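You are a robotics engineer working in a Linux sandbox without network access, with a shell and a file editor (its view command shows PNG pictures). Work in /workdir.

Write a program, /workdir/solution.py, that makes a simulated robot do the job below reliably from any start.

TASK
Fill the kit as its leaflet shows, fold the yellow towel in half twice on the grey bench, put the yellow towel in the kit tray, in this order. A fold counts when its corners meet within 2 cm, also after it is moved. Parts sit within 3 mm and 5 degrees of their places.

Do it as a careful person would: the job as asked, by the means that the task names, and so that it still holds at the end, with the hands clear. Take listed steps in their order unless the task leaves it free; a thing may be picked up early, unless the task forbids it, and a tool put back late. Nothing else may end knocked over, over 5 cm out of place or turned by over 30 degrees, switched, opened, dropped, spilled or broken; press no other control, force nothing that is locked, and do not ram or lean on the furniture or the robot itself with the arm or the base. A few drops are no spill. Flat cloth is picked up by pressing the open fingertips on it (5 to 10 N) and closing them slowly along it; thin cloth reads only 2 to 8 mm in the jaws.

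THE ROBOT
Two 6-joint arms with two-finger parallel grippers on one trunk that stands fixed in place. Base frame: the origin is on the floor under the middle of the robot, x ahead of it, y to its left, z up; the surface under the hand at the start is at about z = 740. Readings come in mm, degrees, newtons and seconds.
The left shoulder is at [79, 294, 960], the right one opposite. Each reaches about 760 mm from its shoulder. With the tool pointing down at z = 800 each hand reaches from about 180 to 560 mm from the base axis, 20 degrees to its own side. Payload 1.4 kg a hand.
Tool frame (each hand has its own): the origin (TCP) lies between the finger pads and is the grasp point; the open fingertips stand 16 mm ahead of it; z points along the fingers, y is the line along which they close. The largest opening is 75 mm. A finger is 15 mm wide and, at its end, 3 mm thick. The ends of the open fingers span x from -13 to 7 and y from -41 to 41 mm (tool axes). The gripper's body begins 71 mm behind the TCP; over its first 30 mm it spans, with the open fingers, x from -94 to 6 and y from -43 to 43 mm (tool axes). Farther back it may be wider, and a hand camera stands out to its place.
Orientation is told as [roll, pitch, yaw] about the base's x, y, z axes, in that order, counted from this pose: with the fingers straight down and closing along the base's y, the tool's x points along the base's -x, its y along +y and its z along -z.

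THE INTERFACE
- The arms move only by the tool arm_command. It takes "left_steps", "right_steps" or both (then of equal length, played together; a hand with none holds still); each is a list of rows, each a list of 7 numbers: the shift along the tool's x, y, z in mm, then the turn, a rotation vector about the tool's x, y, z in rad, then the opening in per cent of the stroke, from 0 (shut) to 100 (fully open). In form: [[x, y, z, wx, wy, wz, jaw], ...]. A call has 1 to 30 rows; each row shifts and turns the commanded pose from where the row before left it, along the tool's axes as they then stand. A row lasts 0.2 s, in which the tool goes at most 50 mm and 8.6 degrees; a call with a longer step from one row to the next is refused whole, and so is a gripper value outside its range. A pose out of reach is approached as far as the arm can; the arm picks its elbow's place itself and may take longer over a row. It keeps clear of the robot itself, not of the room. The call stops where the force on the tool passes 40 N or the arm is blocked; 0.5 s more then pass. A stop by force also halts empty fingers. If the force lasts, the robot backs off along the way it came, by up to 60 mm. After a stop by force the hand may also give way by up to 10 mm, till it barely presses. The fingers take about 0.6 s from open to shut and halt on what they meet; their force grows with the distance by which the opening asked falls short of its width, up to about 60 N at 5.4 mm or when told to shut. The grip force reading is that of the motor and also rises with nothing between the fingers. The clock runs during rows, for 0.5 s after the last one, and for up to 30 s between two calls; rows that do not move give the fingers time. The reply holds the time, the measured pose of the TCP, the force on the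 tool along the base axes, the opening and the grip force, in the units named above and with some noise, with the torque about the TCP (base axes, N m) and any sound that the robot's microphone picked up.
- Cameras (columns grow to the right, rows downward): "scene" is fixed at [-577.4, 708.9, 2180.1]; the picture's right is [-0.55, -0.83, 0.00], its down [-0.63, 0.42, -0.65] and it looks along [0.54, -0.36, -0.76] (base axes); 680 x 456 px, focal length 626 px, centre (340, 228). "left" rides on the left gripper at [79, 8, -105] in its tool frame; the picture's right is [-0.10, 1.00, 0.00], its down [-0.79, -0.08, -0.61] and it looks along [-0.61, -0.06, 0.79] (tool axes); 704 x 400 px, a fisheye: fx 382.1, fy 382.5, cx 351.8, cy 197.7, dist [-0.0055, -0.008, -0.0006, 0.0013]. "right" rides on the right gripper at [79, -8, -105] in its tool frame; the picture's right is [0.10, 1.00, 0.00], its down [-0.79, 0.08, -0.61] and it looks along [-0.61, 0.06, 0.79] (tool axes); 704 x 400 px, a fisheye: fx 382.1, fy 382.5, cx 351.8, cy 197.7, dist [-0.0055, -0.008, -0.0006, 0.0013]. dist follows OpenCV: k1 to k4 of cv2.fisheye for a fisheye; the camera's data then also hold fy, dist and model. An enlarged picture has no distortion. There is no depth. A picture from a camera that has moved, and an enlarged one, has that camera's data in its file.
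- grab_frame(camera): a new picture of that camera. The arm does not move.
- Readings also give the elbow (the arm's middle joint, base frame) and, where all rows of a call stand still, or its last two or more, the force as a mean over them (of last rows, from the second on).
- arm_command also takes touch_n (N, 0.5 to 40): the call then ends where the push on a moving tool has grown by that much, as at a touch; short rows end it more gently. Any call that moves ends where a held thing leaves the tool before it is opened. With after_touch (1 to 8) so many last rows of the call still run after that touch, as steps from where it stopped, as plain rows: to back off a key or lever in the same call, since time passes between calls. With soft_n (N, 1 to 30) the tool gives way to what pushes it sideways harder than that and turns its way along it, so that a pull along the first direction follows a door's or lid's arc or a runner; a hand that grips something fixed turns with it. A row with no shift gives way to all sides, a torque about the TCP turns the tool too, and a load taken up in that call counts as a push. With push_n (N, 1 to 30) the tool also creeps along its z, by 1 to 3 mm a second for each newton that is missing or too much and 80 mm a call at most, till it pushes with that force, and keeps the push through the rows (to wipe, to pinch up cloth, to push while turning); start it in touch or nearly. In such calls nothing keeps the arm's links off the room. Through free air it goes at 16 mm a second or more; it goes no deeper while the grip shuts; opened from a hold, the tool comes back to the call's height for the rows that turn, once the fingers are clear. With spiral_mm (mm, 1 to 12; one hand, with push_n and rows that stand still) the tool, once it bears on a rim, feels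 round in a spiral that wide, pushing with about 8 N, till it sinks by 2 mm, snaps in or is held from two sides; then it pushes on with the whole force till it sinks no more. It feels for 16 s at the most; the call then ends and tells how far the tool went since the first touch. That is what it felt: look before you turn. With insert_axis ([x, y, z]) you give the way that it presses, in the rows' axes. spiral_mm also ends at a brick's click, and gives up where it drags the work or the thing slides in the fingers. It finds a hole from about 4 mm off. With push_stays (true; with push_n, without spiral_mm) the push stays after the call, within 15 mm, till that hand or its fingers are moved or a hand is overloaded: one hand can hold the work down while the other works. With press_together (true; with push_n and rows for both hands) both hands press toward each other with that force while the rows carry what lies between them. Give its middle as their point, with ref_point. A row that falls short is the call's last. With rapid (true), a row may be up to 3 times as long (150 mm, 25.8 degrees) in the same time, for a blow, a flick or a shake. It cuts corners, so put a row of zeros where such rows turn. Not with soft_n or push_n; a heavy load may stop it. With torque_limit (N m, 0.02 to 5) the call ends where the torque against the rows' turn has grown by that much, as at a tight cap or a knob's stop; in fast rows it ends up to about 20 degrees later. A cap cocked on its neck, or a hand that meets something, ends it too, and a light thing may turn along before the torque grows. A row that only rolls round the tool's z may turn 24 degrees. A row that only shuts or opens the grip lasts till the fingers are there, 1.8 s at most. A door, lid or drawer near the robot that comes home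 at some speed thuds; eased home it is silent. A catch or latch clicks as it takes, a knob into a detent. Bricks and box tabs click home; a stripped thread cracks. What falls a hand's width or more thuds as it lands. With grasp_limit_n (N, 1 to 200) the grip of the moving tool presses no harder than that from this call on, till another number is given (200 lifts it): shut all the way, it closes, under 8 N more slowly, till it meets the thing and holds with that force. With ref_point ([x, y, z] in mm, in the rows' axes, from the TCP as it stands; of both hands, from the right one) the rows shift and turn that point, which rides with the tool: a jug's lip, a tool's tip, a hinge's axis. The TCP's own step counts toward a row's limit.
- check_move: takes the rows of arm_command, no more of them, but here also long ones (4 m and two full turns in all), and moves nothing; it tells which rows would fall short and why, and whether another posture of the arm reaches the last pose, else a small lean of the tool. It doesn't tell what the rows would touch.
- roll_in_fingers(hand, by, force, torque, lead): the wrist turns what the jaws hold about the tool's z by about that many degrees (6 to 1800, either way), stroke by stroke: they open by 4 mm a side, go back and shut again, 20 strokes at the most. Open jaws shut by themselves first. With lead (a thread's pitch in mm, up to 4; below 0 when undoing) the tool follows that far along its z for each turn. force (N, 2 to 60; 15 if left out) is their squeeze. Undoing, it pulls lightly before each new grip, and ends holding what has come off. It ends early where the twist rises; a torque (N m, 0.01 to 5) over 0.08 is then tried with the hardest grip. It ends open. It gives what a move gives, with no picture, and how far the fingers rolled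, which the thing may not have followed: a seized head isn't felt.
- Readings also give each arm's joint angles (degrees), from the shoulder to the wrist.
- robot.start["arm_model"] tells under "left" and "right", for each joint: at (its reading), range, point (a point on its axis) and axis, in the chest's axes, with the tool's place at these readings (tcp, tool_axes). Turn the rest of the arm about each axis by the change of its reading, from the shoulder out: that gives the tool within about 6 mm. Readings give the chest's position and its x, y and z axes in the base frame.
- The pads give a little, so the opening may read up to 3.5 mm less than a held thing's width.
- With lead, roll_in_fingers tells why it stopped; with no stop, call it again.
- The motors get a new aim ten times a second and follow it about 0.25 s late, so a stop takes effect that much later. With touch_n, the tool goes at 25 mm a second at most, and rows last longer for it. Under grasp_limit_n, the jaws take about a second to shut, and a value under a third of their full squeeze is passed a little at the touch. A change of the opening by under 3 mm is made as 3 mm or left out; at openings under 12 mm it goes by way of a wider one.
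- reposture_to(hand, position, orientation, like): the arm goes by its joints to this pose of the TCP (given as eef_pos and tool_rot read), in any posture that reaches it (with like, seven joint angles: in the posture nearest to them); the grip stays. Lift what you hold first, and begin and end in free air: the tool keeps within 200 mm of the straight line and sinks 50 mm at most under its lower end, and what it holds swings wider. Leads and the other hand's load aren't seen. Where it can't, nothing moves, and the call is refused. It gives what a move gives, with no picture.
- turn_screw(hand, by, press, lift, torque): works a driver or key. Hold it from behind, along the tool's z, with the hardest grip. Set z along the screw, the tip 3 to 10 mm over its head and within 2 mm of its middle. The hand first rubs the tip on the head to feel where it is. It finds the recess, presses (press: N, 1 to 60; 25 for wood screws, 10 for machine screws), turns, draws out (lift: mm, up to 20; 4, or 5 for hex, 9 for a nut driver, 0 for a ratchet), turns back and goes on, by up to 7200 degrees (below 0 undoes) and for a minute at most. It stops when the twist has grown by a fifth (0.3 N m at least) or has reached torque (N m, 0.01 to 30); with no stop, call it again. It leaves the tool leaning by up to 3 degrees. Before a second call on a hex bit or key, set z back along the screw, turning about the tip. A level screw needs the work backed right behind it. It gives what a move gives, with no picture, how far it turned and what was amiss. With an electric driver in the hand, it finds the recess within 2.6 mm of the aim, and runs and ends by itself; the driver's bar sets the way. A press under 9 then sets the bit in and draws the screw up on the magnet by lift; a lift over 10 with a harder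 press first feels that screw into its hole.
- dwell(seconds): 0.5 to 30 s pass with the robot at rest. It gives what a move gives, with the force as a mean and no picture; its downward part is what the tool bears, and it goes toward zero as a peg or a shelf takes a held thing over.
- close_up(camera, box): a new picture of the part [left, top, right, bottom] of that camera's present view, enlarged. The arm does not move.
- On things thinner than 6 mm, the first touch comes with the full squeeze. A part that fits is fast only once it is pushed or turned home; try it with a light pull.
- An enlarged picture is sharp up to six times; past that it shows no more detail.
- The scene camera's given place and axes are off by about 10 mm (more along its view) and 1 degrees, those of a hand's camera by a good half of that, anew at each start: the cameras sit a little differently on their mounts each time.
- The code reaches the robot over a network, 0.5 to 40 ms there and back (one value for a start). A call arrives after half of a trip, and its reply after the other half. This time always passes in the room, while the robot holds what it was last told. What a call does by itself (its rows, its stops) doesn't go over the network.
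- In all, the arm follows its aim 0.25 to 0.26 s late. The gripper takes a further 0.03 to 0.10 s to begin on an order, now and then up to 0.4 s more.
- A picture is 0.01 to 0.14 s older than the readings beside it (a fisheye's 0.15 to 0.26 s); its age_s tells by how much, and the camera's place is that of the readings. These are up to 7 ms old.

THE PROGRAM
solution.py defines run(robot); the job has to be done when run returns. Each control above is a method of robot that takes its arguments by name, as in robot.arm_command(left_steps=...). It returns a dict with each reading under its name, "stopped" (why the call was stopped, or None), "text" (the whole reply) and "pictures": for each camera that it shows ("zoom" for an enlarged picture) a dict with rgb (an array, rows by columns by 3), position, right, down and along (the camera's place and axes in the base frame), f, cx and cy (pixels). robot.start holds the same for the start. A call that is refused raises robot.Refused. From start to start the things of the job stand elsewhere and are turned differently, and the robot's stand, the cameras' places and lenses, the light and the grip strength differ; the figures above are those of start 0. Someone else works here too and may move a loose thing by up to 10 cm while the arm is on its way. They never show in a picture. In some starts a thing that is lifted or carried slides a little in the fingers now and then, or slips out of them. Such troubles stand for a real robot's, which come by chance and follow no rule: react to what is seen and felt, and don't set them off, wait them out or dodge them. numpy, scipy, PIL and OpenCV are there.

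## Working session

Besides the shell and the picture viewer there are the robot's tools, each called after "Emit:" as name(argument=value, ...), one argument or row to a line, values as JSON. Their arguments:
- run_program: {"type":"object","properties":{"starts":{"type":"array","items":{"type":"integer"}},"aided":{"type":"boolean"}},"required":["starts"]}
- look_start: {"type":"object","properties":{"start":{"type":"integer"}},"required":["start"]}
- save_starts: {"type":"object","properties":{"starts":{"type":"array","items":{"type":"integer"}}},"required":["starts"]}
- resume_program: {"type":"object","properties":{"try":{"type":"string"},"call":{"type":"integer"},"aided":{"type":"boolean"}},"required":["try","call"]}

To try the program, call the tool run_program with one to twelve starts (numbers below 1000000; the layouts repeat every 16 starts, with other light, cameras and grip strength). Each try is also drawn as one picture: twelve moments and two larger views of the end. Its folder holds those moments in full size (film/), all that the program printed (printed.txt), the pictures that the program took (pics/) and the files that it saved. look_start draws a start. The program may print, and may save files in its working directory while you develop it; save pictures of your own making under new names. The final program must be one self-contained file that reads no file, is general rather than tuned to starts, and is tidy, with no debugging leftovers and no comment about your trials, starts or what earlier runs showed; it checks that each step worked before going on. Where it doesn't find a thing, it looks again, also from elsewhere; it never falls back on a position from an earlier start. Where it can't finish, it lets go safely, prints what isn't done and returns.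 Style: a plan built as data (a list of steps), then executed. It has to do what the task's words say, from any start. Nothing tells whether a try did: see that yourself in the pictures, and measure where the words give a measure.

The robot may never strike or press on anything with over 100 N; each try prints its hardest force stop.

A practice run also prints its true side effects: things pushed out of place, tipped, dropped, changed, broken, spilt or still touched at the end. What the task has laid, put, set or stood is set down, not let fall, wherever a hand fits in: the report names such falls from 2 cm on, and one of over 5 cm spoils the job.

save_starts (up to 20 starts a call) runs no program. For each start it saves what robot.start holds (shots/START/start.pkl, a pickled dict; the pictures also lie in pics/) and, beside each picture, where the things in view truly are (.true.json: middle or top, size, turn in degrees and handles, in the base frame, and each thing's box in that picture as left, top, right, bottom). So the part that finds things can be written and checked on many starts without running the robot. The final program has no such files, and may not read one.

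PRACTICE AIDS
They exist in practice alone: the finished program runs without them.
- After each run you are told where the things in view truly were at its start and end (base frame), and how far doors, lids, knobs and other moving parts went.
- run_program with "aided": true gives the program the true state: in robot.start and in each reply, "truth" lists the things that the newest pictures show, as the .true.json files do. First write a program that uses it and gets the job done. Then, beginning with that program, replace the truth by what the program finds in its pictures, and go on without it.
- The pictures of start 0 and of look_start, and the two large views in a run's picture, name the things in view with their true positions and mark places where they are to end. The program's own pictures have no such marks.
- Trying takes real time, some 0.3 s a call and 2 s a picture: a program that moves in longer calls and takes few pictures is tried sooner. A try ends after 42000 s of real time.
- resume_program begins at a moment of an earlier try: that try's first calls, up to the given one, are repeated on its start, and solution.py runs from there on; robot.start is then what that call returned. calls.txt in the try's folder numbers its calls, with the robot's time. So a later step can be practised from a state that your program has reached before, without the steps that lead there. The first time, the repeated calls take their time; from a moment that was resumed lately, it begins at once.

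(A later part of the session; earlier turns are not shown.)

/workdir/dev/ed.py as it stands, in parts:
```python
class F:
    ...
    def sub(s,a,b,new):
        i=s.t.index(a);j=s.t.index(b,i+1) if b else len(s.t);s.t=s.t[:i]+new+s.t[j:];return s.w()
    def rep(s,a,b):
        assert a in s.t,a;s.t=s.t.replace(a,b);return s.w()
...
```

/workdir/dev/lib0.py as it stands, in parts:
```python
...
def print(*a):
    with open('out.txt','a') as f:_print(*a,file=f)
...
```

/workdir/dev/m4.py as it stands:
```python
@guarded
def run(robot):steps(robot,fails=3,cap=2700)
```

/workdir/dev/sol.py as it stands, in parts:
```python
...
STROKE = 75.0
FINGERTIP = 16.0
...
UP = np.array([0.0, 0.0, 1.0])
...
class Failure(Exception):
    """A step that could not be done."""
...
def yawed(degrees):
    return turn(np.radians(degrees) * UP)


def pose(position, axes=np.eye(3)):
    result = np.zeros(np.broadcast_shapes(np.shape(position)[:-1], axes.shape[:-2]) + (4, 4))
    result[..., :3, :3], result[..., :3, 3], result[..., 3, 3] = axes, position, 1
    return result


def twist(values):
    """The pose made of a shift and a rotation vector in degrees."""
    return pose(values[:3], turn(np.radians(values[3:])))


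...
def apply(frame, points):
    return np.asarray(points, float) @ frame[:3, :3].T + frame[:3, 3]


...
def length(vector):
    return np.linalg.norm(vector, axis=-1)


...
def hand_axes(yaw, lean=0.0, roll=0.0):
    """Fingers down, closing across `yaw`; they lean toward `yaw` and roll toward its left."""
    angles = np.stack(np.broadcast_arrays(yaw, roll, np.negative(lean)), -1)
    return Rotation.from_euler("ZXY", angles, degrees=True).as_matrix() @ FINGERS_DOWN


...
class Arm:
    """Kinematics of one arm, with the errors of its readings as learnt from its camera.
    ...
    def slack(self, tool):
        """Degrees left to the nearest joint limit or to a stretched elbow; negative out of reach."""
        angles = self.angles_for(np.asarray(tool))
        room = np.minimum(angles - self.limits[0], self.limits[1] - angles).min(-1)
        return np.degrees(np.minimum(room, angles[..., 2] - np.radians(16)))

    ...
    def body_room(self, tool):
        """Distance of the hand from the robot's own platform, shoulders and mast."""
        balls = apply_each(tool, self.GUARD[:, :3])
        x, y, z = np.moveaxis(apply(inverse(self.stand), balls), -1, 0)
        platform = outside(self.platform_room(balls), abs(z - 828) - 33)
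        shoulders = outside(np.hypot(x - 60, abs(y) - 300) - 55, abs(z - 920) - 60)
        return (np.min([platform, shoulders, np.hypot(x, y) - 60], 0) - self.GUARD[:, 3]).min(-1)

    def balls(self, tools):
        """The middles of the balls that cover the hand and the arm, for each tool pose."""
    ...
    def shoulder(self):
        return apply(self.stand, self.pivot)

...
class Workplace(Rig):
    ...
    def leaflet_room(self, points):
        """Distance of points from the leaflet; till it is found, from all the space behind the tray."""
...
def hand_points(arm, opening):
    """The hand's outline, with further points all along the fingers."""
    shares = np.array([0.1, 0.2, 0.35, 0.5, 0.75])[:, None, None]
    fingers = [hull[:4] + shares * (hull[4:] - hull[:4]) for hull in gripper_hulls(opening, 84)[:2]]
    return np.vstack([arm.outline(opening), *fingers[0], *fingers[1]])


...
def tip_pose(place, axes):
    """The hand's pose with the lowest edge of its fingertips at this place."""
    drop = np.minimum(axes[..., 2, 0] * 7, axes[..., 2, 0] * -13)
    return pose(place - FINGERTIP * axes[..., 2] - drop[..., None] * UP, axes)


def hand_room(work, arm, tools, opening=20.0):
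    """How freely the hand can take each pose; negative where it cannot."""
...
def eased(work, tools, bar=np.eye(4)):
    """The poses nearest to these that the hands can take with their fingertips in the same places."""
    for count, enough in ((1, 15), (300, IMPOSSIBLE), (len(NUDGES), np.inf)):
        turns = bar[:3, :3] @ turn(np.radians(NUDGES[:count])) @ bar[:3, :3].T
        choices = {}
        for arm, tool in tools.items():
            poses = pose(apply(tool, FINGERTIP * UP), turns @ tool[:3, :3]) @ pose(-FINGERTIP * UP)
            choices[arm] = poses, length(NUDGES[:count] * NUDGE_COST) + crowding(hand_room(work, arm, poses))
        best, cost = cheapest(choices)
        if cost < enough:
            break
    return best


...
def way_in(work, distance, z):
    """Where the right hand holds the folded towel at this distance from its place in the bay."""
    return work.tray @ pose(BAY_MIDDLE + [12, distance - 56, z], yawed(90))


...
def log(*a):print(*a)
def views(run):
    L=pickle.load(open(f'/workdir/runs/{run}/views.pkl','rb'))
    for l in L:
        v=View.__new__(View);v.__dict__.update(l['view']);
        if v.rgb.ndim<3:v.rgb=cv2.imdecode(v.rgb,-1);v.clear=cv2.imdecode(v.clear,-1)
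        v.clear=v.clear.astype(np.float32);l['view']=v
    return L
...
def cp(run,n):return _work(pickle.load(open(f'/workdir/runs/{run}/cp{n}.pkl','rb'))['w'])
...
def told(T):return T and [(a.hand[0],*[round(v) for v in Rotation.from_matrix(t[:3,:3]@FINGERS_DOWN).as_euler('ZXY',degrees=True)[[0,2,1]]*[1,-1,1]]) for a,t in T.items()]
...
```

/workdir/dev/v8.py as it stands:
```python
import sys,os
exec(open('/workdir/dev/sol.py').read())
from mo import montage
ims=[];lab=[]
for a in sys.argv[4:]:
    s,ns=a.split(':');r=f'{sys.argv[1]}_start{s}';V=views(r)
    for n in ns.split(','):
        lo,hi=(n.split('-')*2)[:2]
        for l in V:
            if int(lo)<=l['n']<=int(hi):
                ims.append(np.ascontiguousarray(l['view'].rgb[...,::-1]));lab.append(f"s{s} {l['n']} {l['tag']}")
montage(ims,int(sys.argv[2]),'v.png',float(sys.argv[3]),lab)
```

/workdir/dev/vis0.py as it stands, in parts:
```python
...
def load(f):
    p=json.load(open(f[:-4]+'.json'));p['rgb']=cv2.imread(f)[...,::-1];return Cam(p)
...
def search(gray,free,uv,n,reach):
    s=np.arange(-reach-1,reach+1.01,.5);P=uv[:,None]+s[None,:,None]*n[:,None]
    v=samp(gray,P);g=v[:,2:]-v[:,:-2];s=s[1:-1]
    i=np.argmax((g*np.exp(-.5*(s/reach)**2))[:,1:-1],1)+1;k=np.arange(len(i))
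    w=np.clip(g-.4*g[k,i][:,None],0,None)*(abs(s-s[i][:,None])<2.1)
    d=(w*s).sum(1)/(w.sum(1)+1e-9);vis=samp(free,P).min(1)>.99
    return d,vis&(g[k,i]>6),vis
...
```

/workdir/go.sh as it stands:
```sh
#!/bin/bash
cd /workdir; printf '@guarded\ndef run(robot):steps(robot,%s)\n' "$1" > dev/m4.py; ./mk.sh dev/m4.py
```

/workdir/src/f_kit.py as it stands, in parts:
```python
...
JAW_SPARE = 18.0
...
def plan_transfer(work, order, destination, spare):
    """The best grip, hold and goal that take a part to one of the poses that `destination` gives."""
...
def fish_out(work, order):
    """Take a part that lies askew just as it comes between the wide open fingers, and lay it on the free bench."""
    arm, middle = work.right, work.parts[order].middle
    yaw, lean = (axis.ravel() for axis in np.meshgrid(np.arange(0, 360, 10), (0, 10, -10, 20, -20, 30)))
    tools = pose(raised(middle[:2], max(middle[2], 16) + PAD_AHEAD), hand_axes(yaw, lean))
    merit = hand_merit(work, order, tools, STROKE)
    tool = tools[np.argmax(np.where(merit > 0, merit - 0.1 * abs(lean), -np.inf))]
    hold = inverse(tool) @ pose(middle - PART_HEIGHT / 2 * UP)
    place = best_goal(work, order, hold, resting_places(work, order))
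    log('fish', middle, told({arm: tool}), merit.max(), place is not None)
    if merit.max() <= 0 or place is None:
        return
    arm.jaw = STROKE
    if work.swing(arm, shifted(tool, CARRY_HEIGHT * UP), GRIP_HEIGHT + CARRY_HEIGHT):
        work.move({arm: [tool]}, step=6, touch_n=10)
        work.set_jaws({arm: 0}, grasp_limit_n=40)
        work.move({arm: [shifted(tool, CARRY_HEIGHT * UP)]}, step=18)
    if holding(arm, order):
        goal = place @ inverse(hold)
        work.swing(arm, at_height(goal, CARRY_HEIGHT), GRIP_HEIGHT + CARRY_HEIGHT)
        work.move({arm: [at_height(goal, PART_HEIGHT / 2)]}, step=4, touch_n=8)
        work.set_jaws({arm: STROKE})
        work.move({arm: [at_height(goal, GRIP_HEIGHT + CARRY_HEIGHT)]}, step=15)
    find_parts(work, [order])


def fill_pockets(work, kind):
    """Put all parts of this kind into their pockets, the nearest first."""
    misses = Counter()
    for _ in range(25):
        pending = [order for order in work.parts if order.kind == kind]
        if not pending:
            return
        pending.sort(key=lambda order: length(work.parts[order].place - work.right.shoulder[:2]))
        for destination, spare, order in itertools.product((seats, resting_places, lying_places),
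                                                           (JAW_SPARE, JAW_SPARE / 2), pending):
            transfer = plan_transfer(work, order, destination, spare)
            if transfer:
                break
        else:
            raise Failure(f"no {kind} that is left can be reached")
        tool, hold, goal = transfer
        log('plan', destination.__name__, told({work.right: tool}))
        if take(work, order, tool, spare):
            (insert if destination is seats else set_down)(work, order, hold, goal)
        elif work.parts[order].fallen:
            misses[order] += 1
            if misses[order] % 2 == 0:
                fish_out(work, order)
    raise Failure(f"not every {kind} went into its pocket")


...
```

View /workdir/runs/171_start114/film.png

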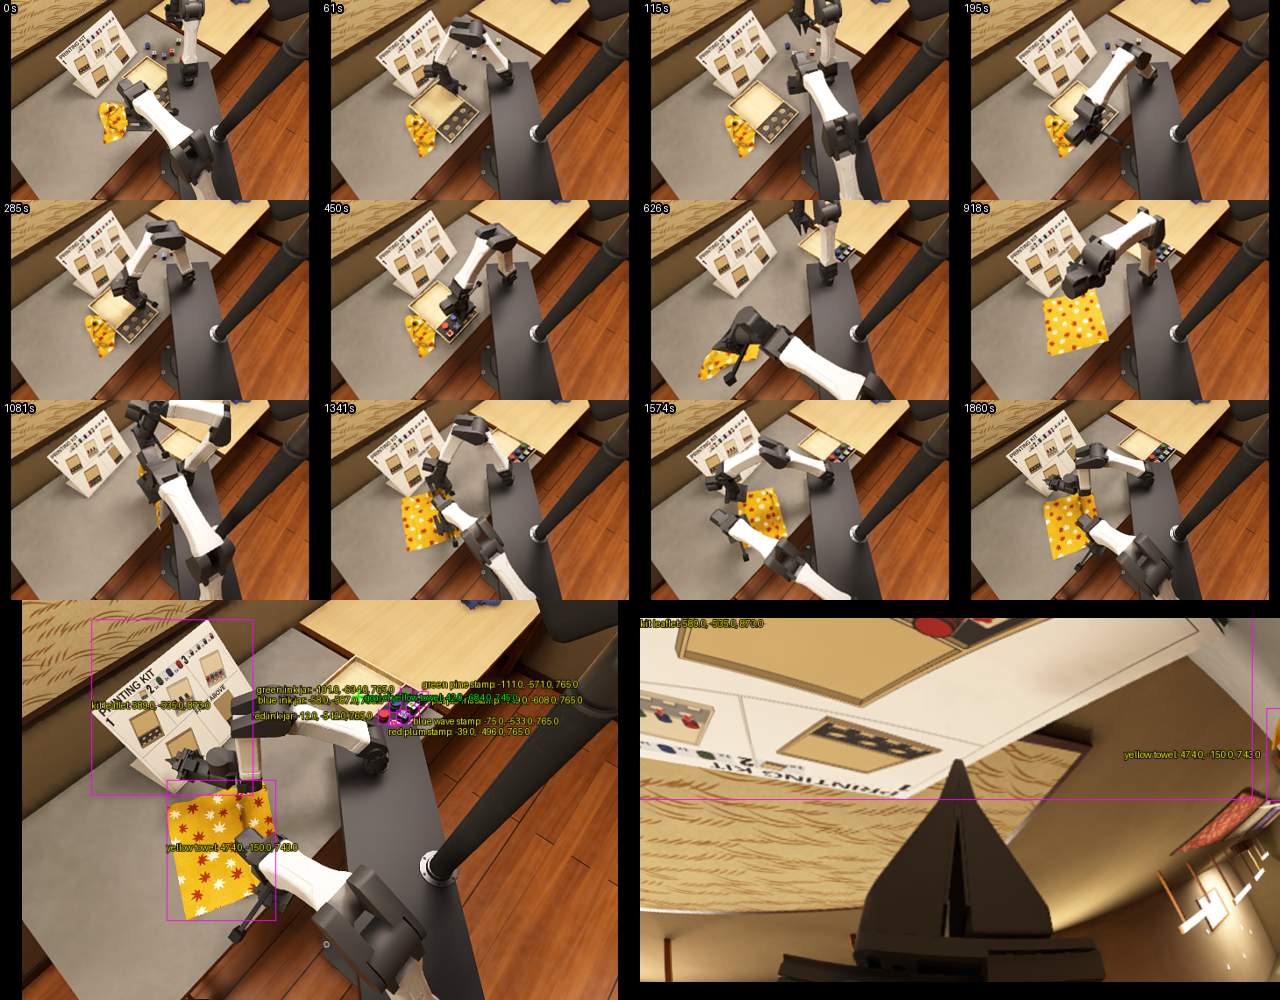

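```bash
cd /workdir && ./go.sh 'fails=3,cap=2700' && cat > dev/y1.py <<'EOF'
exec(open('/workdir/dev/sol.py').read())
for n in (416,638,678):
    w=cp('171_start114',n);a=w.right
    print(n,apply(a.tool,16*UP),w.leaflet_room(apply(a.tool,hand_points(a,a.width))).min().round(1))
EOF
python3 dev/y1.py; grep -n "outward" src/*.py | cut -c1-200; grep -n "run, leans\|hanger.double" src/i_fold.py
```

```text
416 [279.7 271.2 116.1] -16.4
638 [292.1 283.  124.5] -24.8
678 [256.9 292.4 110.6] -2.3
src/b_tray.py:18:    """Points round a jar's or a stamp's section of half width 1, with their outward normals."""
src/c_cell.py:88:    def outward(self, arm, tool, distance):
src/d_parts.py:131:    """A part's edges as seen from `eye`: rows of a point, its outward side and the edge's direction."""
src/g_towel.py:60:        for outward, slack in itertools.product(self.trailing + np.arange(-76, 77, 4), (8, 20, 40, 70) if len(places) else ()):
src/g_towel.py:61:            rim = places[places @ toward(outward) > (places @ toward(outward)).max() - slack]
src/g_towel.py:62:            ends = rim[np.argmax(rim @ toward(outward + np.array([-65, 65])).T, 0)]
src/h_cloth.py:110:    above = eased(work, {arm: work.outward(arm, shifted(tools[arm], 85 * UP), 120 * (len(tools) - 1)) for arm in tools})
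src/h_cloth.py:265:    """Draw two opposite corners of the open towel apart by `slack`, then brush their tips outward and flat in turn.
src/i_fold.py:64:    middle = work.outward(work.left, middle, max(hanger.tighten() / 2 - 150, 0))
src/j_plan.py:20:        work.move({arm: [drawn_back(arm.tool), at_height(work.outward(arm, drawn_back(arm.tool), 60 * (len(low) - 1)), 110)]
199:    hanger.double(end, depth / 2 - 15, 225, 40)
235:    end, run, leans = way_in(work, 228, 3), 255, np.arange(0, 41, 4)
251:    hanger.double(end @ pose([-5, 0, 0]), size[1] / 2 + 3, run, 40)
```

```bash
cd /workdir && ./ed <<'EOF'
h=F('h')
h.rep('''    """The poses nearest to these that the hands can take with their fingertips in the same places."""
''','''    """The poses nearest to these that the hands can take with their fingertips in the same places, short of the leaflet."""
''')
h.rep('''            poses = pose(apply(tool, FINGERTIP * UP), turns @ tool[:3, :3]) @ pose(-FINGERTIP * UP)
''','''            tip = apply(tool, FINGERTIP * UP)
            tip[0] += min(work.leaflet_room(tip) - 45, 0)
            poses = pose(tip, turns @ tool[:3, :3]) @ pose(-FINGERTIP * UP)
''')
f=F('f')
f.rep('''    """Take a part that lies askew just as it comes between the wide open fingers, and lay it on the free bench."""
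''','''    """Take a part that gives no proper grip just as it comes between the wide open fingers, and lay it on the free bench."""
''')
f.rep('''    if merit.max() <= 0 or place is None:
        return
    arm.jaw = STROKE''','''    if merit.max() <= 0 or place is None:
        raise Failure(f"a {order.kind} cannot be gripped")
    arm.jaw = STROKE''')
f.sub('def fill_pockets(work, kind):','''        tool, hold, goal = transfer
''','''def next_transfer(work, pending):
    """The move that gets on best with these parts; as a last resort, one that takes a neighbour out of the way."""
    spares, place = (JAW_SPARE, JAW_SPARE / 2), work.parts[pending[0]].place
    neighbours = [order for order, part in work.parts.items() if order not in pending and length(part.place - place) < 90]
    for destination, spare, order in [*itertools.product((seats, resting_places, lying_places), spares, pending),
                                      *itertools.product([resting_places], spares, neighbours)]:
        transfer = plan_transfer(work, order, destination, spare)
        if transfer:
            return destination, spare, order, *transfer
    return None


def fill_pockets(work, kind):
    """Put all parts of this kind into their pockets, the nearest first."""
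    misses = Counter()
    for _ in range(25):
        pending = [order for order in work.parts if order.kind == kind]
        if not pending:
            return
        pending.sort(key=lambda order: length(work.parts[order].place - work.right.shoulder[:2]))
        transfer = next_transfer(work, pending)
        if transfer is None:
            fish_out(work, pending[0])
            continue
        destination, spare, order, tool, hold, goal = transfer
''')
EOF
grep -n "def next_transfer" -A42 src/f_kit.py; cat dev/ed.py | head -30; ./go.sh 'fails=3,cap=2700'; grep "CP next" runs/171_start130/out.txt; cd dev; python3 v8.py 171 2 0.8 94:624-625 95:706-707
```

```text
292:def next_transfer(work, pending):
293-    """The move that gets on best with these parts; as a last resort, one that takes a neighbour out of the way."""
294-    spares, place = (JAW_SPARE, JAW_SPARE / 2), work.parts[pending[0]].place
295-    neighbours = [order for order, part in work.parts.items() if order not in pending and length(part.place - place) < 90]
296-    for destination, spare, order in [*itertools.product((seats, resting_places, lying_places), spares, pending),
297-                                      *itertools.product([resting_places], spares, neighbours)]:
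298-        transfer = plan_transfer(work, order, destination, spare)
299-        if transfer:
300-            return destination, spare, order, *transfer
301-    return None
302-
303-
304-def fill_pockets(work, kind):
305-    """Put all parts of this kind into their pockets, the nearest first."""
306-    misses = Counter()
307-    for _ in range(25):
308-        pending = [order for order in work.parts if order.kind == kind]
309-        if not pending:
310-            return
311-        pending.sort(key=lambda order: length(work.parts[order].place - work.right.shoulder[:2]))
312-        transfer = next_transfer(work, pending)
313-        if transfer is None:
314-            fish_out(work, pending[0])
315-            continue
316-        destination, spare, order, tool, hold, goal = transfer
317-        tool, hold, goal = transfer
318-        log('plan', destination.__name__, told({work.right: tool}))
319-        if take(work, order, tool, spare):
320-            (insert if destination is seats else set_down)(work, order, hold, goal)
321-        elif work.parts[order].fallen:
322-            misses[order] += 1
323-            if misses[order] % 2 == 0:
324-                fish_out(work, order)
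325-    raise Failure(f"not every {kind} went into its pocket")
326-
327-
328-def check_kit(work):
329-    """See that every part sits in its pocket; those that do not count as loose again."""
330-    doubtful = list(work.orders)
331-    for within in (400, 330, 290):
332-        tops = apply(work.tray, raised([order.place for order in doubtful], TRAY_FLOOR + PART_HEIGHT))
333-        marks = np.vstack([foam_marks(work)[::4], (tops[:, None] + raised(25 * section("jar", 4)[0])).reshape(-1, 3)])
334-        work.face(work.right, marks, border=30, within=within, steepness=0.8)
class F:
    def __init__(s,n):
        import glob;s.p=glob.glob(f'/workdir/src/{n}_*.py')[0] if len(n)==1 else '/workdir/'+n;s.t=open(s.p).read()
    def sub(s,a,b,new):
        i=s.t.index(a);j=s.t.index(b,i+1) if b else len(s.t);s.t=s.t[:i]+new+s.t[j:];return s.w()
    def rep(s,a,b):
        assert a in s.t,a;s.t=s.t.replace(a,b);return s.w()
    def w(s):open(s.p,'w').write(s.t);return s
82: CP next 4 find_leaflet t 211.8 208
87: CP next 5 read_leaflet t 217.5 214
97: CP next 6 find_parts t 237.7 233
149: CP next 5 fill_pockets t 315.6 315
178: CP next 6 find_parts t 380.1 370
179: CP next 5 fill_pockets t 382.9 373
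210: CP next 6 find_parts t 444.5 434
211: CP next 5 fill_pockets t 447.2 437
```

View /workdir/dev/v.png

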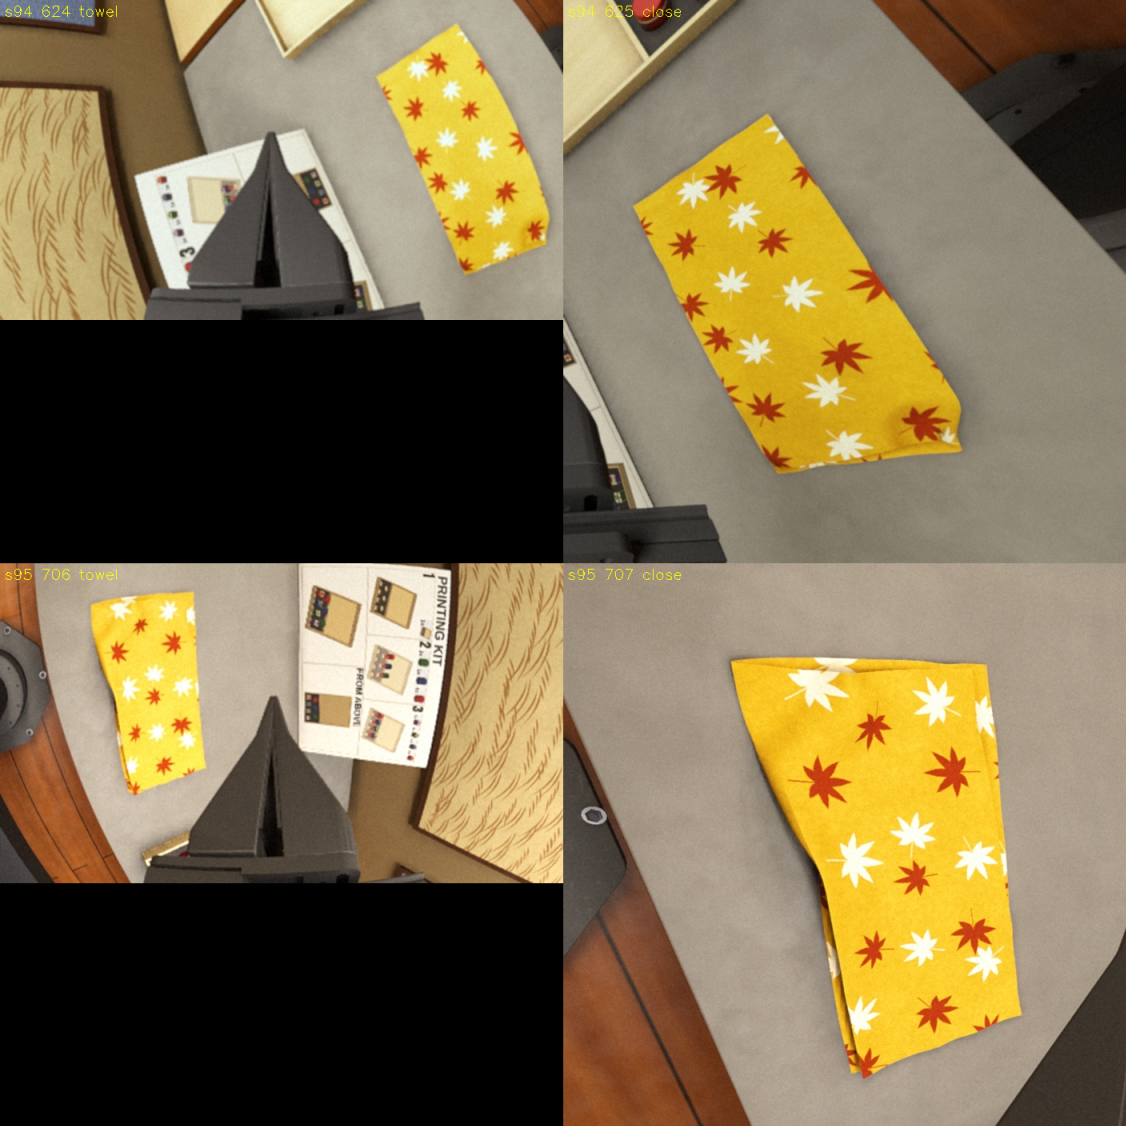

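```bash
cd /workdir && ./ed <<'EOF'
F('f').rep('''        tool, hold, goal = transfer
        log('plan''','''        log('plan''')
EOF
python3 sm.py '^(15[0-9]|16[0-9]|171)' | grep -o "F1@[0-9]*([^)]*)" | sed 's/.*(//' | tr '\n' ' '; ./go.sh 'fails=3,cap=700,last=9'; sed -n 1,140p src/g_towel.py
```

```text
154x282/14 e4,6) 159x276/7 e3,5) 168x264/25 e5,13) 160x281/12 e5,14) 160x278/14 e5,13) 154x289/9 e15,72) 156x281/6 e4,5) 159x282/15 e2,5) 167x259/14 e2,3) 160x282/9 e7,11) 159x278/11 e4,5) 157x279/15 e17,21) 160x280/11 e5,5) 160x284/10 e1,6) 160x285/13 e3,5) 167x264/7 e7,25) 157x283/15 e11,30) 159x337/3 e6,10) 159x337/4 e2,9) 168x312/3 e5,9) 156x341/10 e11,30) 158x336/5 e4,8) 157x343/25 e13,21) 154x341/9 e11,29) 165x317/5 e4,7) 158x338/3 e4,6) 156x333/3 e7,13) 157x337/6 e5,9) 152x332/8 e10,44) 157x338/2 e3,3) 159x337/3 e3,18) 156x341/18 e10,14) 154x338/11 e7,28) 160x337/3 e7,23) 158x337/5 e4,7) 156x336/4 e3,4) 166x317/7 e9,24) 167x302/14 e8,26) 168x315/4 e2,8) 157x338/4 e3,6) 159x336/4 e4,4) 157x335/3 e2,4) 158x333/7 e6,7) 166x320/25 e11,53) 156x336/5 e3,5) 167x316/5 e2,14) 158x335/6 e3,7) 167x318/4 e3,14) 167x317/3 e3,7) 156x335/12 e5,14) 152x316/14 e6,13) 157x338/4 e3,11) 

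# ---------------------------------------------------------------- seeing the towel

TOWEL_SIDES = (315.0, 335.0)
TOWEL_SIDE = np.mean(TOWEL_SIDES)
# An outline's corners are rounded, so its diagonal falls a little short of the cloth's.
TOWEL_DIAGONAL = np.hypot(*TOWEL_SIDES) - 7
LAYER = 1.15
CELL = 2.0


@dataclass
class Corner:
    """A corner of an outline: its tip, where its two sides would meet, their angle and the heading that halves it."""

    tip: np.ndarray
    apex: np.ndarray
    angle: float
    inward: float

    @property
    def bluntness(self):
        return float((self.tip - self.apex) @ toward(self.inward))

    @property
    def doubt(self):
        """How unlike one of the towel's own corners it is."""
        return abs(self.angle - 88) / (15 if self.angle > 88 else 30) + max(self.bluntness - 6, 0) / 5


class Shape:
    """The towel's outline on the bench: points a cell apart, running anticlockwise, and its share of the open towel's area."""

    def __init__(self, mask, origin, trailing, convex, ignored):
        self.trailing = trailing
        # White print at the hem can pass for bench and leave a notch.
        mask = cv2.morphologyEx(np.uint8(mask), cv2.MORPH_CLOSE, cv2.getStructuringElement(cv2.MORPH_ELLIPSE, (27, 27)), borderValue=0) | mask
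        contours = cv2.findContours(mask, cv2.RETR_EXTERNAL, cv2.CHAIN_APPROX_NONE)[0]
        contour = max(contours, key=cv2.contourArea)
        contour = cv2.convexHull(contour, clockwise=True) if convex else contour
        points = origin + CELL * contour[:, 0, ::-1]
        run = np.cumsum(length(points - np.roll(points, 1, 0)))
        points = [np.interp(np.arange(0, run[-1], CELL), run, axis, period=run[-1]) for axis in points.T]
        self.points = ndimage.gaussian_filter1d(points, 1.2, mode="wrap").T
        self.free = ~ndimage.maximum_filter(ignored, 7)[tuple(np.int32((self.points - origin) / CELL).T)]
        self.share = cv2.contourArea(contour) * (CELL / TOWEL_SIDE) ** 2

    def depth(self, points):
        """How far inside the outline each point lies."""
        return np.array([cv2.pointPolygonTest(np.float32(self.points), point, True) for point in points.tolist()])

    def chords(self, inset):
        """Pairs of places along the trailing rim, those first that span the longest straight piece of it.

        Cloth that has hung and been trailed ends in its own hems on that side, never in a crease.
        """
        places = grid(self.points.min(0), self.points.max(0), 3).reshape(-1, 2)
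        places, chords = places[self.depth(places) > inset], []
        for outward, slack in itertools.product(self.trailing + np.arange(-76, 77, 4), (8, 20, 40, 70) if len(places) else ()):
            rim = places[places @ toward(outward) > (places @ toward(outward)).max() - slack]
            ends = rim[np.argmax(rim @ toward(outward + np.array([-65, 65])).T, 0)]
            span, depths = length(ends[1] - ends[0]), self.depth(np.linspace(*ends, 20)) - inset
            if span > 105:
                chords.append((min(span, 840 - 2 * span) - 2.5 * depths.max() + depths.min(), ends))
        return [ends for _, ends in sorted(chords, key=lambda chord: -chord[0])]

    def corners(self):
        def chord(first, last):
            return unit(np.roll(self.points, -last, 0) - np.roll(self.points, -first, 0))

        bend = wrapped(heading(chord(0, 14)) - heading(chord(-14, 0)))
        corners = []
        for k in np.flatnonzero((bend > 28) & (bend == ndimage.maximum_filter1d(bend, 31, mode="wrap"))):
            near, before, after = np.roll(self.points, 12 - k, 0)[:25], chord(-28, -12)[k], chord(12, 28)[k]
            angle = 180 - wrapped(heading(after) - heading(before))
            inward = heading(after) + angle / 2
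            apex = near[0] + before * np.linalg.lstsq(np.c_[before, after], near[-1] - near[0], rcond=0.1)[0][0]
            corners.append(Corner(near[np.argmin(near @ toward(inward))], apex, angle, inward))
        return corners

    def quadrangle(self):
        """The corners of the outline's rectangle, anticlockwise from the right end of the crease."""
        frame, size, _ = self.rectangle()
        apexes = apply(frame, raised(size / 2 * [[-1, -1], [1, -1], [1, 1], [-1, 1]]))[:, :2]
        return [Corner(self.points[np.argmin(self.points @ toward(inward))], apex, 90, inward)
                for apex, inward in zip(apexes, heading(frame[:3, 0]) + np.arange(45, 360, 90))]

    def dog_ear(self, corner):
        """How much broader the outline is at this corner than a tip that lies out can make it."""
        end = self.points[(self.points - corner.tip) @ toward(corner.inward) < 6]
        return min(np.ptp(end @ toward(corner.inward + 90)) - 33, 3 * (corner.bluntness - 4))

    def extent(self, frame, y):
        """Where the outline crosses the line that runs along the frame's x at this y."""
        points = apply(inverse(frame), raised(self.points))
        xs = points[abs(points[:, 1] - y) < 22, 0]
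        return np.percentile(xs[xs < xs.mean()], 35), np.percentile(xs[xs > xs.mean()], 65)

    def rectangle(self):
        """The rectangle along the outline's sides: its frame, its size and how far the outline strays from it."""
        middle, size, yaw = cv2.minAreaRect(np.float32(self.points))

        def strays(values):
            x, y, _ = apply(inverse(pose(raised(values[:2]), yawed(values[2]))), raised(self.points[self.free])).T
            return outside(abs(x) - values[3] / 2, abs(y) - values[4] / 2)

        usual = self.trailing + wrapped(yaw - self.trailing, 90)
        size = size[::-1] if round((yaw - usual) / 90) % 2 else size
        best = least_squares(strays, [*middle, usual, *size], loss="cauchy", f_scale=2.0).x
        return pose(raised(best[:2]), yawed(best[2])), best[3:], abs(strays(best)).max()


def local_mean(values, mask, spread):
    weights = cv2.GaussianBlur(np.float32(mask), (0, 0), spread / CELL)
    return cv2.GaussianBlur(np.float32(values * mask), (0, 0), spread / CELL) / (weights + 1e-9)


def towel_cells(work, view, cells, steepness):
    """Which cells of the bench this picture shows, and which of them the towel covers."""
    for order, frame in known_frames(work, None).items():
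        view.hide(body_points(order.kind, frame, 3), 2)
    for arm in work.arms:
        for hull in gripper_hulls(arm.width) + [arm.outline(0)[-12:-4]]:
            if apply(inverse(view.frame) @ arm.tool, hull)[:, 2].min() > 40:
                view.hide(apply(arm.tool, hull), 6)
        for middle in arm.balls(arm.tool[None])[0, -7:]:
            if apply(inverse(view.frame), middle)[2] > 70:
                view.hide(middle + 55 * np.r_[view.frame[:3, :2].T, -view.frame[:3, :2].T], 6)
    pixels, picture = view.project(cells), balanced(work, view)
    colours = sample(picture, pixels)
    seen = (sample(view.clear, pixels) > 0.99) & (unit(view.eye - cells)[..., 2] > steepness)
    seen &= work.leaflet_room(cells) > 4
    view.hide(tray_box(work.tray), 3)
    off_tray, off_bench = sample(view.clear, pixels) > 0.99, cells[..., 0] < BENCH[0, 0] + 4
    on_bench = seen & off_tray & ~off_bench
    red, green, blue = np.moveaxis(colours, -1, 0)
    saturation, hue = length(chroma(colours)), heading(chroma(colours))
    # Over-exposed cloth is pale, but then it is brighter than the bench.
    dyed = seen & off_tray & np.where(green > 1, saturation > 0.12, ~off_bench & (saturation > 0.25))
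```

Emit:
resume_program(
  try="171_start130",
  call=149,
  aided=true,
)

```text
start 130: the program ran to its end; ended at 802 s after 268 calls; force stops 0; side effects: none; picture: runs/178_start130/film.png
truly, at the start (base frame, mm): red plum stamp middle [108.0, -607.0, 760.0], turned -100.0 degrees; blue wave stamp middle [163.0, -573.0, 760.0], turned -99.0 degrees; green pine stamp middle [55.0, -700.0, 760.0], turned -9.0 degrees; purple iris stamp middle [230.0, -596.0, 760.0], turned 93.0 degrees; red ink jar middle [49.0, -541.0, 760.0], turned 155.0 degrees; blue ink jar middle [270.0, -676.0, 760.0], turned 75.0 degrees; green ink jar middle [122.0, -505.0, 760.0], turned -170.0 degrees; yellow towel middle [475.0, -167.0, 760.0], its own corners [[499.0, -188.0, 742.0], [404.0, -223.0, 752.0], [433.0, -208.0, 785.0], [522.0, -24.0, 741.0]], 28% lying open; grey bench top [470.0, -357.0, 740.0], turned 45.0 degrees; kit tray top [279.0, -427.0, 745.0], turned 45.0 degrees; kit tray middle [240.0, -389.0, 753.0], turned -135.0 degrees
truly, at the end (base frame, mm): red plum stamp middle [377.0, -65.0, 765.0], turned -135.0 degrees; blue wave stamp middle [341.0, -102.0, 765.0], turned -135.0 degrees; green pine stamp middle [304.0, -139.0, 765.0], turned -134.0 degrees; purple iris stamp middle [268.0, -176.0, 765.0], turned -135.0 degrees; red ink jar middle [404.0, -112.0, 765.0], turned -101.0 degrees; blue ink jar middle [359.0, -157.0, 765.0], turned 45.0 degrees; green ink jar middle [315.0, -202.0, 765.0], turned -171.0 degrees; yellow towel middle [537.0, -99.0, 758.0], its own corners [[567.0, -124.0, 741.0], [495.0, -128.0, 747.0], [501.0, -127.0, 791.0], [536.0, 41.0, 741.0]], 23% lying open; grey bench top [470.0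, -357.0, 740.0], turned 45.0 degrees; kit tray top [458.0, -254.0, 745.0], turned 45.0 degrees; kit tray middle [420.0, -216.0, 753.0], turned -135.0 degrees
```

```bash
cd /workdir; grep -v "hold\|seated" runs/178*/out.txt | cut -c1-170
```

```text
174: fallen [54.8 -224.2 20.] 0.67 [66.4, -224.8, 17.], [0.9, -0.4, 0.]
177: fallen [96.5 -166.3 20.] 0.69 [92.2, -170.3, 14.], [0.6, 0.8, 0.]
178: CP next 6 find_parts t 381.3 252
178: plan resting_places ['r', -113, 0, 0]
180: take stamp 4 [53.5 -257.3] True [0, 0, 0, 0, 0, 0], 0.58, 0.61
193: plan lying_places ['r', -22, -10, 10]
195: take jar 2 [47.9 -217.3] False [1, 2, -2, 0, 0, 0], 0.56, 0.79
229: fallen [146.7 17.2 20.] 0.69 [148.2, 10.5, 17.], [-0., -1., 0.]
229: plan resting_places ['r', -90, -38, 0]
232: take jar 2 [148.2 30.5] False [-1, 0, 0, 0, 0, 0], 0.62, 0.72
258: plan seats ['r', -50, 0, 0]
260: take jar 2 [168.1 -67.1] True [0, 0, 0, 0, 0, 0], 0.59, 0.62
271:  down 1 [-1.1 0.3 2.7] [-1.3 0.4 -1.2] [1.5, 1.7]
277: CP next 7 fill_pockets t 555.8 415
277: plan seats ['r', 38, 0, 0]
279: take stamp -63 [136.1 -159.2] True [0, 0, 0, 0, 0, 0], 0.69, 0.82
291:  down 1 [0.3 -0.1 3.5] [0.2 -0.5 0.2] [3.7, 1.0]
296: plan seats ['r', -88, 0, 0]
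300: take stamp 4 [-29.7 -390.5] True [0, 0, 0, 0, 0, 0], 0.68, 0.79
314:  down 1 [-1.1 -0.2 3.2] [-0.8 0.3 -0.9] [3.0, 1.4]
319: plan seats ['r', -55, 0, 0]
322: take stamp 84 [85.6 -360.4] True [1, -1, -4, 0, 0, 0], 0.68, 0.76
335:  down 1 [-0. -0.7 3.7] [-0.3 -0.9 0.1] [2.0, 0.6]
340: plan resting_places ['r', 56, -38, 0]
342: take stamp -126 [81. -186.9] False [4, 0, 0, 0, 0, 0], 0.61, 0.86
346: STOP stopped in row 8 right hand: the held thing left the tool; the commanded pose is now the measured one
364: fallen [130.7 -163.6 20.] 0.61 [126.4, -165.2, 14.], [0.7, 0.7, 0.]
364: plan resting_places ['r', 54, -38, 0]
366: STOP stopped in row 5 right hand: the arm was blocked forearm on something outside; the commanded pose is now the measured one
367: take stamp -126 [111.5 -178.6] False [2, 0, 0, 0, 0, 0], 0.65, 0.89
368: STOP stopped in row 4 right hand: the arm was blocked; the commanded pose is now the measured one
393: plan seats ['r', 90, 0, 0]
396: take stamp -126 [168. -88.6] True [0, 0, 0, 0, 0, 0], 0.69, 0.72
407:  down 1 [-0.3 -1.1 3.2] [-0.5 -0.8 2.9] [1.7, 1.6]
413: CP next 8 fill_pockets t 793.6 636
416: kit 0
417: CP next 9 check_kit t 802.5 643
417: real time 643
```

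```bash
cd /workdir && grep -n "def outline" -A62 src/a_base.py | cut -d- -f2- | cut -c1-170; grep -n "def arms_apart" -A12 src/*.py | cut -d- -f3-; grep -l "something outside" runs/1[5-7]*/out.txt | head -20; grep -h "blocked" runs/1[5-7]*/out.txt | cut -c1-140 | head -30
```

```text
390:    def outline(self, opening):
        """Points on the outside of the hand and its camera, in the tool frame."""
        camera = self.mount[:3, 3] + np.array(list(itertools.product((-18, 22), (-20, 20), (-24, 8))))
        wrist = self.wrist + np.array(list(itertools.product((-55, 55), (-55, 55), (0,))))
        return np.vstack(gripper_hulls(opening) + [camera, wrist])

    def joint_path(self, tools):
        """Poses a row apart that lead through these poses with the joints turning evenly."""
        corners = self.allowed(self.angles_for(np.array(tools)))
        angles = np.vstack([np.linspace(*ends, 200) for ends in zip(corners, corners[1:])])
        fine = self.true_pose(self.forward_kinematics(angles))
        steps = inverse(fine[:-1]) @ fine[1:]
        effort = np.cumsum(np.maximum(length(steps[:, :3, 3]) / 38, length(turn_vector(steps[:, :3, :3])) / 0.11))
        return fine[1:][np.searchsorted(effort, np.linspace(0, effort[-1], int(effort[-1]) + 2)[1:])]

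    def calibrate(self, sightings):
        """Fit the errors to pairs of read and true camera poses; returns each pair's misfit."""
        read, true = (np.array(frames) for frames in zip(*sightings))
        if len(sightings) == 1:
            self.rough_stand = levelled(true[0]) @ inverse(levelled(read[0])) @ pose(-BENCH_HEIGHT * UP)
        ahead = pose([0, 0, 220])

        def misfits(errors):
            self.set_errors(errors)
            off = inverse(true @ ahead) @ self.true_pose(read @ inverse(self.read_mount)) @ self.mount @ ahead
            return np.c_[off[:, :3, 3] / 0.5, np.degrees(turn_vector(off[:, :3, :3])) / 0.15]

        def residuals(errors):
            return np.r_[misfits(errors).ravel(), errors / self.ERROR_SIZE]

        best = least_squares(residuals, self.errors, x_scale=self.ERROR_SIZE, method="lm", ftol=1e-4)
        return np.sqrt(np.mean(misfits(best.x) ** 2, 1))


def arms_apart(first, second):
    """The room between two arms, each given with its tool poses, for every pair of poses."""
    ones, others = (arm.balls(tools) for arm, tools in (first, second))
    distances = length(ones[:, None, :, None] - others[:, None])
    return (distances - np.add.outer(Arm.BALL_RADII, Arm.BALL_RADII)).min((2, 3))


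class Rig:
    """Moves the arms and takes pictures, all in the bench frame."""

    def __init__(self, robot):
        self.robot = robot
        self.left, self.right = self.arms = [Arm(hand, robot.start) for hand in HANDS]

    def other(self, arm):
        return self.right if arm is self.left else self.left

    def call(self, control, **arguments):
        reply = getattr(self.robot, control)(**arguments)
        for arm in self.arms:
            arm.note(reply)
        return reply

    def play(self, rows, **options):
        """Send rows for one or both arms; returns why they were stopped, if they were."""
        steps = {arm.hand + "_steps": values.tolist() for arm, values in rows.items()}
        reply = self.call("arm_command", **steps, **options)
        for arm, values in rows.items():
            arm.jaw = values[-1, 6] * STROKE / 100
src/a_base.py:424:def arms_apart(first, second):
    """The room between two arms, each given with its tool poses, for every pair of poses."""
    ones, others = (arm.balls(tools) for arm, tools in (first, second))
    distances = length(ones[:, None, :, None] - others[:, None])
    return (distances - np.add.outer(Arm.BALL_RADII, Arm.BALL_RADII)).min((2, 3))


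class Rig:
    """Moves the arms and takes pictures, all in the bench frame."""

    def __init__(self, robot):
        self.robot = robot
        self.left, self.right = self.arms = [Arm(hand, robot.start) for hand in HANDS]
runs/178_start130/out.txt
353: STOP stopped in row 8 left hand: the arm was blocked arm near the other arm; the commanded pose is now the measured one
1017: STOP stopped in row 4 right hand: the arm was blocked; the commanded pose is now the measured one
366: STOP stopped in row 5 right hand: the arm was blocked forearm on something outside; the commanded pose is now the measured one
368: STOP stopped in row 4 right hand: the arm was blocked; the commanded pose is now the measured one
```

```bash
cd /workdir && grep -n "def balls" -A16 src/a_base.py | cut -d- -f2- | cut -c1-170; grep -n "BALL_RADII =" -B2 -A2 src/a_base.py; cat > dev/y1.py <<'EOF'
exec(open('/workdir/dev/sol.py').read())
w=cp('178_start130',413);a=w.right
for l in views('178_start130'):
    if l['tag']=='hover':
        t=l['tool'];print(l['n'],t[:3,3],w.leaflet_room(apply(t,hand_points(a,40))).min().round(),(w.leaflet_room(a.balls(t[None]))[0]-Arm.BALL_RADII).round())
EOF
python3 dev/y1.py
```

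```text
356:    def balls(self, tools):
        """The middles of the balls that cover the hand and the arm, for each tool pose."""
        angles = self.angles_for(tools)
        slopes = np.cumsum(angles[:, 1:4], -1)
        slopes = np.c_[slopes, slopes[:, 2] - np.pi / 2]
        stations = np.subtract.outer([4, 2.15, 1.8, 1.6, 1.4, 1.2, 1, 0.75, 0.5], np.arange(4))
        links = (np.r_[self.links[1:], 64] * np.clip(stations, 0, 1)).T
        out, down = self.links[0] + np.cos(slopes) @ links, np.sin(slopes) @ links
        forearm = np.stack([out * np.cos(angles[:, :1]), -out * np.sin(angles[:, :1]), -down], -1)
        return np.concatenate([apply_each(tools, self.GUARD[:, :3]), apply(self.stand, self.pivot + forearm)], 1)

    def preloaded(self, tool, force):
        """The pose to aim at so that the fingertips, held at `tool`, exert this force."""
        angles = self.angles_for(tool)
        tips = self.true_pose(self.forward_kinematics(angles + 1e-4 * np.eye(7, 6))) @ [0, 0, FINGERTIP, 1]
        torques = (tips[:6, :3] - tips[6, :3]) @ force / 1e-4
        return self.true_pose(self.forward_kinematics(angles + torques / self.STIFFNESS))
232-        (91, 9, -127, 12), (-45, 0, -168, 35))])
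233-    # Radii of the same balls, of the wrist's two motors and of the arm behind them, that the two arms keep apart.
234:    BALL_RADII = np.array([15, 9, 9, 12, 17, 43] * 2 + [55, 53] + [40] * 4 + [55] * 3)
235-
236-    def __init__(self, hand, start):
180 [  55.6 -256.    79.3] 221.0 [240. 343. 288. 362. 239. 317. 237. 323. 255. 348. 226. 317. 297. 337. 386. 420. 458. 499. 528. 495. 466.]
186 [ -28.  -388.2   59.3] 349.0 [366. 445. 424. 451. 411. 415. 361. 399. 363. 421. 395. 415. 425. 433. 455. 465. 481. 502. 512. 483. 462.]
195 [  78.5 -233.1   73.2] 165.0 [197. 226. 258. 227. 326. 234. 193. 182. 211. 197. 316. 234. 210. 249. 294. 327. 365. 407. 437. 426. 422.]
201 [147.7  -1.7  49.1] 71.0 [ 84. 153. 154. 164. 170. 165.  79. 112. 101. 137. 156. 165. 102. 193. 264. 318. 373. 430. 473. 451. 435.]
232 [148.3 -17.9  65.6] 73.0 [ 92. 135. 155. 137. 178. 135.  87.  89.  95. 107. 162. 135.  72. 146. 209. 258. 311. 365. 405. 402. 404.]
237 [154.7 -69.1  49.9] 81.0 [ 81. 147. 152. 172. 224. 216.  81. 140. 144. 168. 222. 216. 189. 264. 328. 372. 419. 470. 508. 477. 452.]
260 [169.  -67.6  77.6] 52.0 [ 84. 111. 146. 112. 198. 123.  79.  69.  95.  83. 185. 123.  58. 148. 222. 275. 330. 384. 423. 414. 412.]
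279 [ 138.3 -159.5   78.6] 80.0 [118.  93. 151.  99. 263. 148. 119. 115. 172. 114. 266. 148.  85. 172. 246. 299. 353. 407. 447. 432. 423.]
300 [ -26.4 -390.3   77.2] 360.0 [377. 473. 427. 487. 382. 440. 373. 441. 381. 466. 368. 440. 450. 458. 479. 487. 500. 518. 525. 494. 469.]
322 [  88.7 -359.5   76.3] 270.0 [288. 367. 343. 373. 326. 331. 283. 323. 281. 343. 310. 331. 334. 347. 372. 385. 404. 428. 442. 430. 426.]
342 [ 108.5 -147.8   63.9] 53.0 [134.  73. 124.  66. 209.  86. 137. 108. 169.  89. 220.  86.  13.  81. 144. 195. 249. 304. 346. 358. 376.]
348 [157.4 -90.7  53.7] 83.0 [ 84. 151. 155. 176. 225. 219.  83. 144. 146. 172. 223. 219. 194. 267. 331. 374. 422. 472. 510. 478. 453.]
367 [ 146.1 -142.9   73.4] 25.0 [105.  43.  98.  36. 185.  58. 109.  76. 140.  58. 195.  58. -14.  53. 117. 169. 222. 276. 315. 337. 363.]
374 [157.  -89.6  52. ] 82.0 [ 83. 150. 155. 175. 225. 218.  82. 143. 146. 170. 222. 218. 193. 266. 330. 373. 420. 471. 508. 477. 452.]
396 [166.6 -89.3  75. ] 77.0 [ 85.  97.  95. 116. 162. 141.  91. 143. 155. 147. 177. 141.  74. 164. 239. 294. 350. 406. 447. 432. 423.]
```

```bash
cd /workdir && ./ed <<'EOF'
F('c').rep('''    def tray_room(self, points):
''','''    def wrist_room(self, arm, tools):
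        """Distance of the wrist and the arm behind it from the leaflet, for each tool pose."""
        return (self.leaflet_room(arm.balls(tools)) - arm.BALL_RADII)[:, len(arm.GUARD):].min(1)

    def tray_room(self, points):
''')
F('f').rep('''    merit = np.min([arm.slack(tools) - 1.5, arm.slack(above) - 1.5,
''','''    merit = np.min([arm.slack(tools) - 1.5, arm.slack(above) - 1.5, work.wrist_room(arm, tools) - 12,
''')
F('h').rep('''    room = np.minimum(arm.slack(tools) - 2, arm.body_room(tools) - 8)
''','''    room = np.min([arm.slack(tools) - 2, arm.body_room(tools) - 8, work.wrist_room(arm, tools) - 5], 0)
''')
F('i').rep('''        if strokes[diagonal] == (2 if dog_ears[diagonal] else 3) or strokes.sum() == 5:
''','''        doubled = slacks.mean() > 45
        if strokes[diagonal] >= (2 if dog_ears[diagonal] else 3) or strokes.sum() >= (2 if doubled else 5):
''')
EOF
./go.sh 'fails=3,cap=2600'; cat > dev/y1.py <<'EOF'
exec(open('/workdir/dev/sol.py').read())
w=cp('171_start114',672);a=w.right
t={a:a.tool for a in w.arms}
t[a]=cp('171_start114',678).right.tool
print(told(eased(w,t)),[apply(x,16*UP) for x in eased(w,t).values()])
w=cp('171_start130',178);print([x if not hasattr(x,'shape') else x[:3,3] for x in next_transfer(w,[o for o in w.parts if o.kind=='jar'])][:2])
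for s in (114,87,88,89,90,92,93,94,95,96):
    import glob,re
    n=max(int(re.search(r'cp(\d+)',f)[1]) for f in glob.glob(f'/workdir/runs/171_start{s}/cp*.pkl') if pickle.load(open(f,'rb'))['k']<19)
    w=cp(f'171_start{s}',n);arm=w.right;end=way_in(w,228,3);g=tip_pose([11,3,11],hand_axes(0,np.arange(0,41,4)))
    g0=pose([0,0,0],yawed(-90))@g
    print(s,round(w.facing),hand_room(w,arm,end@pose([255,0,170])@g0).round(),hand_room(w,arm,end@twist([-5,0,0,0,-40,0])@g0,5).round())
EOF
python3 dev/y1.py
```

```text
[('l', -59, -19, 46), ('r', 23, 89, -17)] [array([-146. ,  416.2,  311.4]), array([214. , 292.4, 110.6])]
[<function resting_places at 0x7f579c77b600>, 18.0]
114 43 [10. 10. 10. 10. 10. 10. 10. 10. 10. 10. 10.] [10. 10. 10. 10. 10.  9.  8.  7.  6.  1.  4.]
87 -1 [-18. -18. -18. -18. -18. -18. -18. -18. -18. -18. -18.] [-18. -18.  10.  10.  10.   9.   8.   7.   5.   2.   4.]
88 0 [-18. -18. -18. -18. -18. -18. -18. -18. -18.   6.  10.] [10. 10. 10. 10. 10.  9.  8.  7.  5.  4.  4.]
89 1 [-18. -18. -18. -18. -18. -18.   3.  10.  10.  10.  10.] [10. 10. 10. 10. 10.  9.  8.  7.  6.  1.  4.]
90 0 [-18. -18. -18. -18. -18. -18. -18. -18. -18.   2.  10.] [10. 10. 10. 10. 10.  9.  8.  7.  6. -0.  4.]
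92 0 [-19. -19. -19. -19. -19. -19.  -2.  10.  10.  10.  10.] [10. 10. 10. 10. 10.  9.  8.  7. -1. -4.  3.]
93 0 [-18. -18. -18. -18. -18. -18. -18. -18. -18.   8.  10.] [10. 10. 10. 10. 10.  9.  8.  7.  5.  3.  4.]
94 0 [-17. -17. -17. -17. -17. -17. -17. -17. -17.   9.  10.] [10. 10. 10. 10. 10.  9.  8.  7.  5. -0.  4.]
95 0 [-18. -18. -18. -18. -18. -18. -18. -18. -18. -18. -18.] [-18. -18.   7.  10.  10.   9.   8.   7.   6.   5.   4.]
96 0 [-19. -19. -19. -19. -19. -19. -19. -19. -19. -19. -19.] [10. 10. 10. 10. 10.  9.  8.  7.  6.  5.  4.]
```

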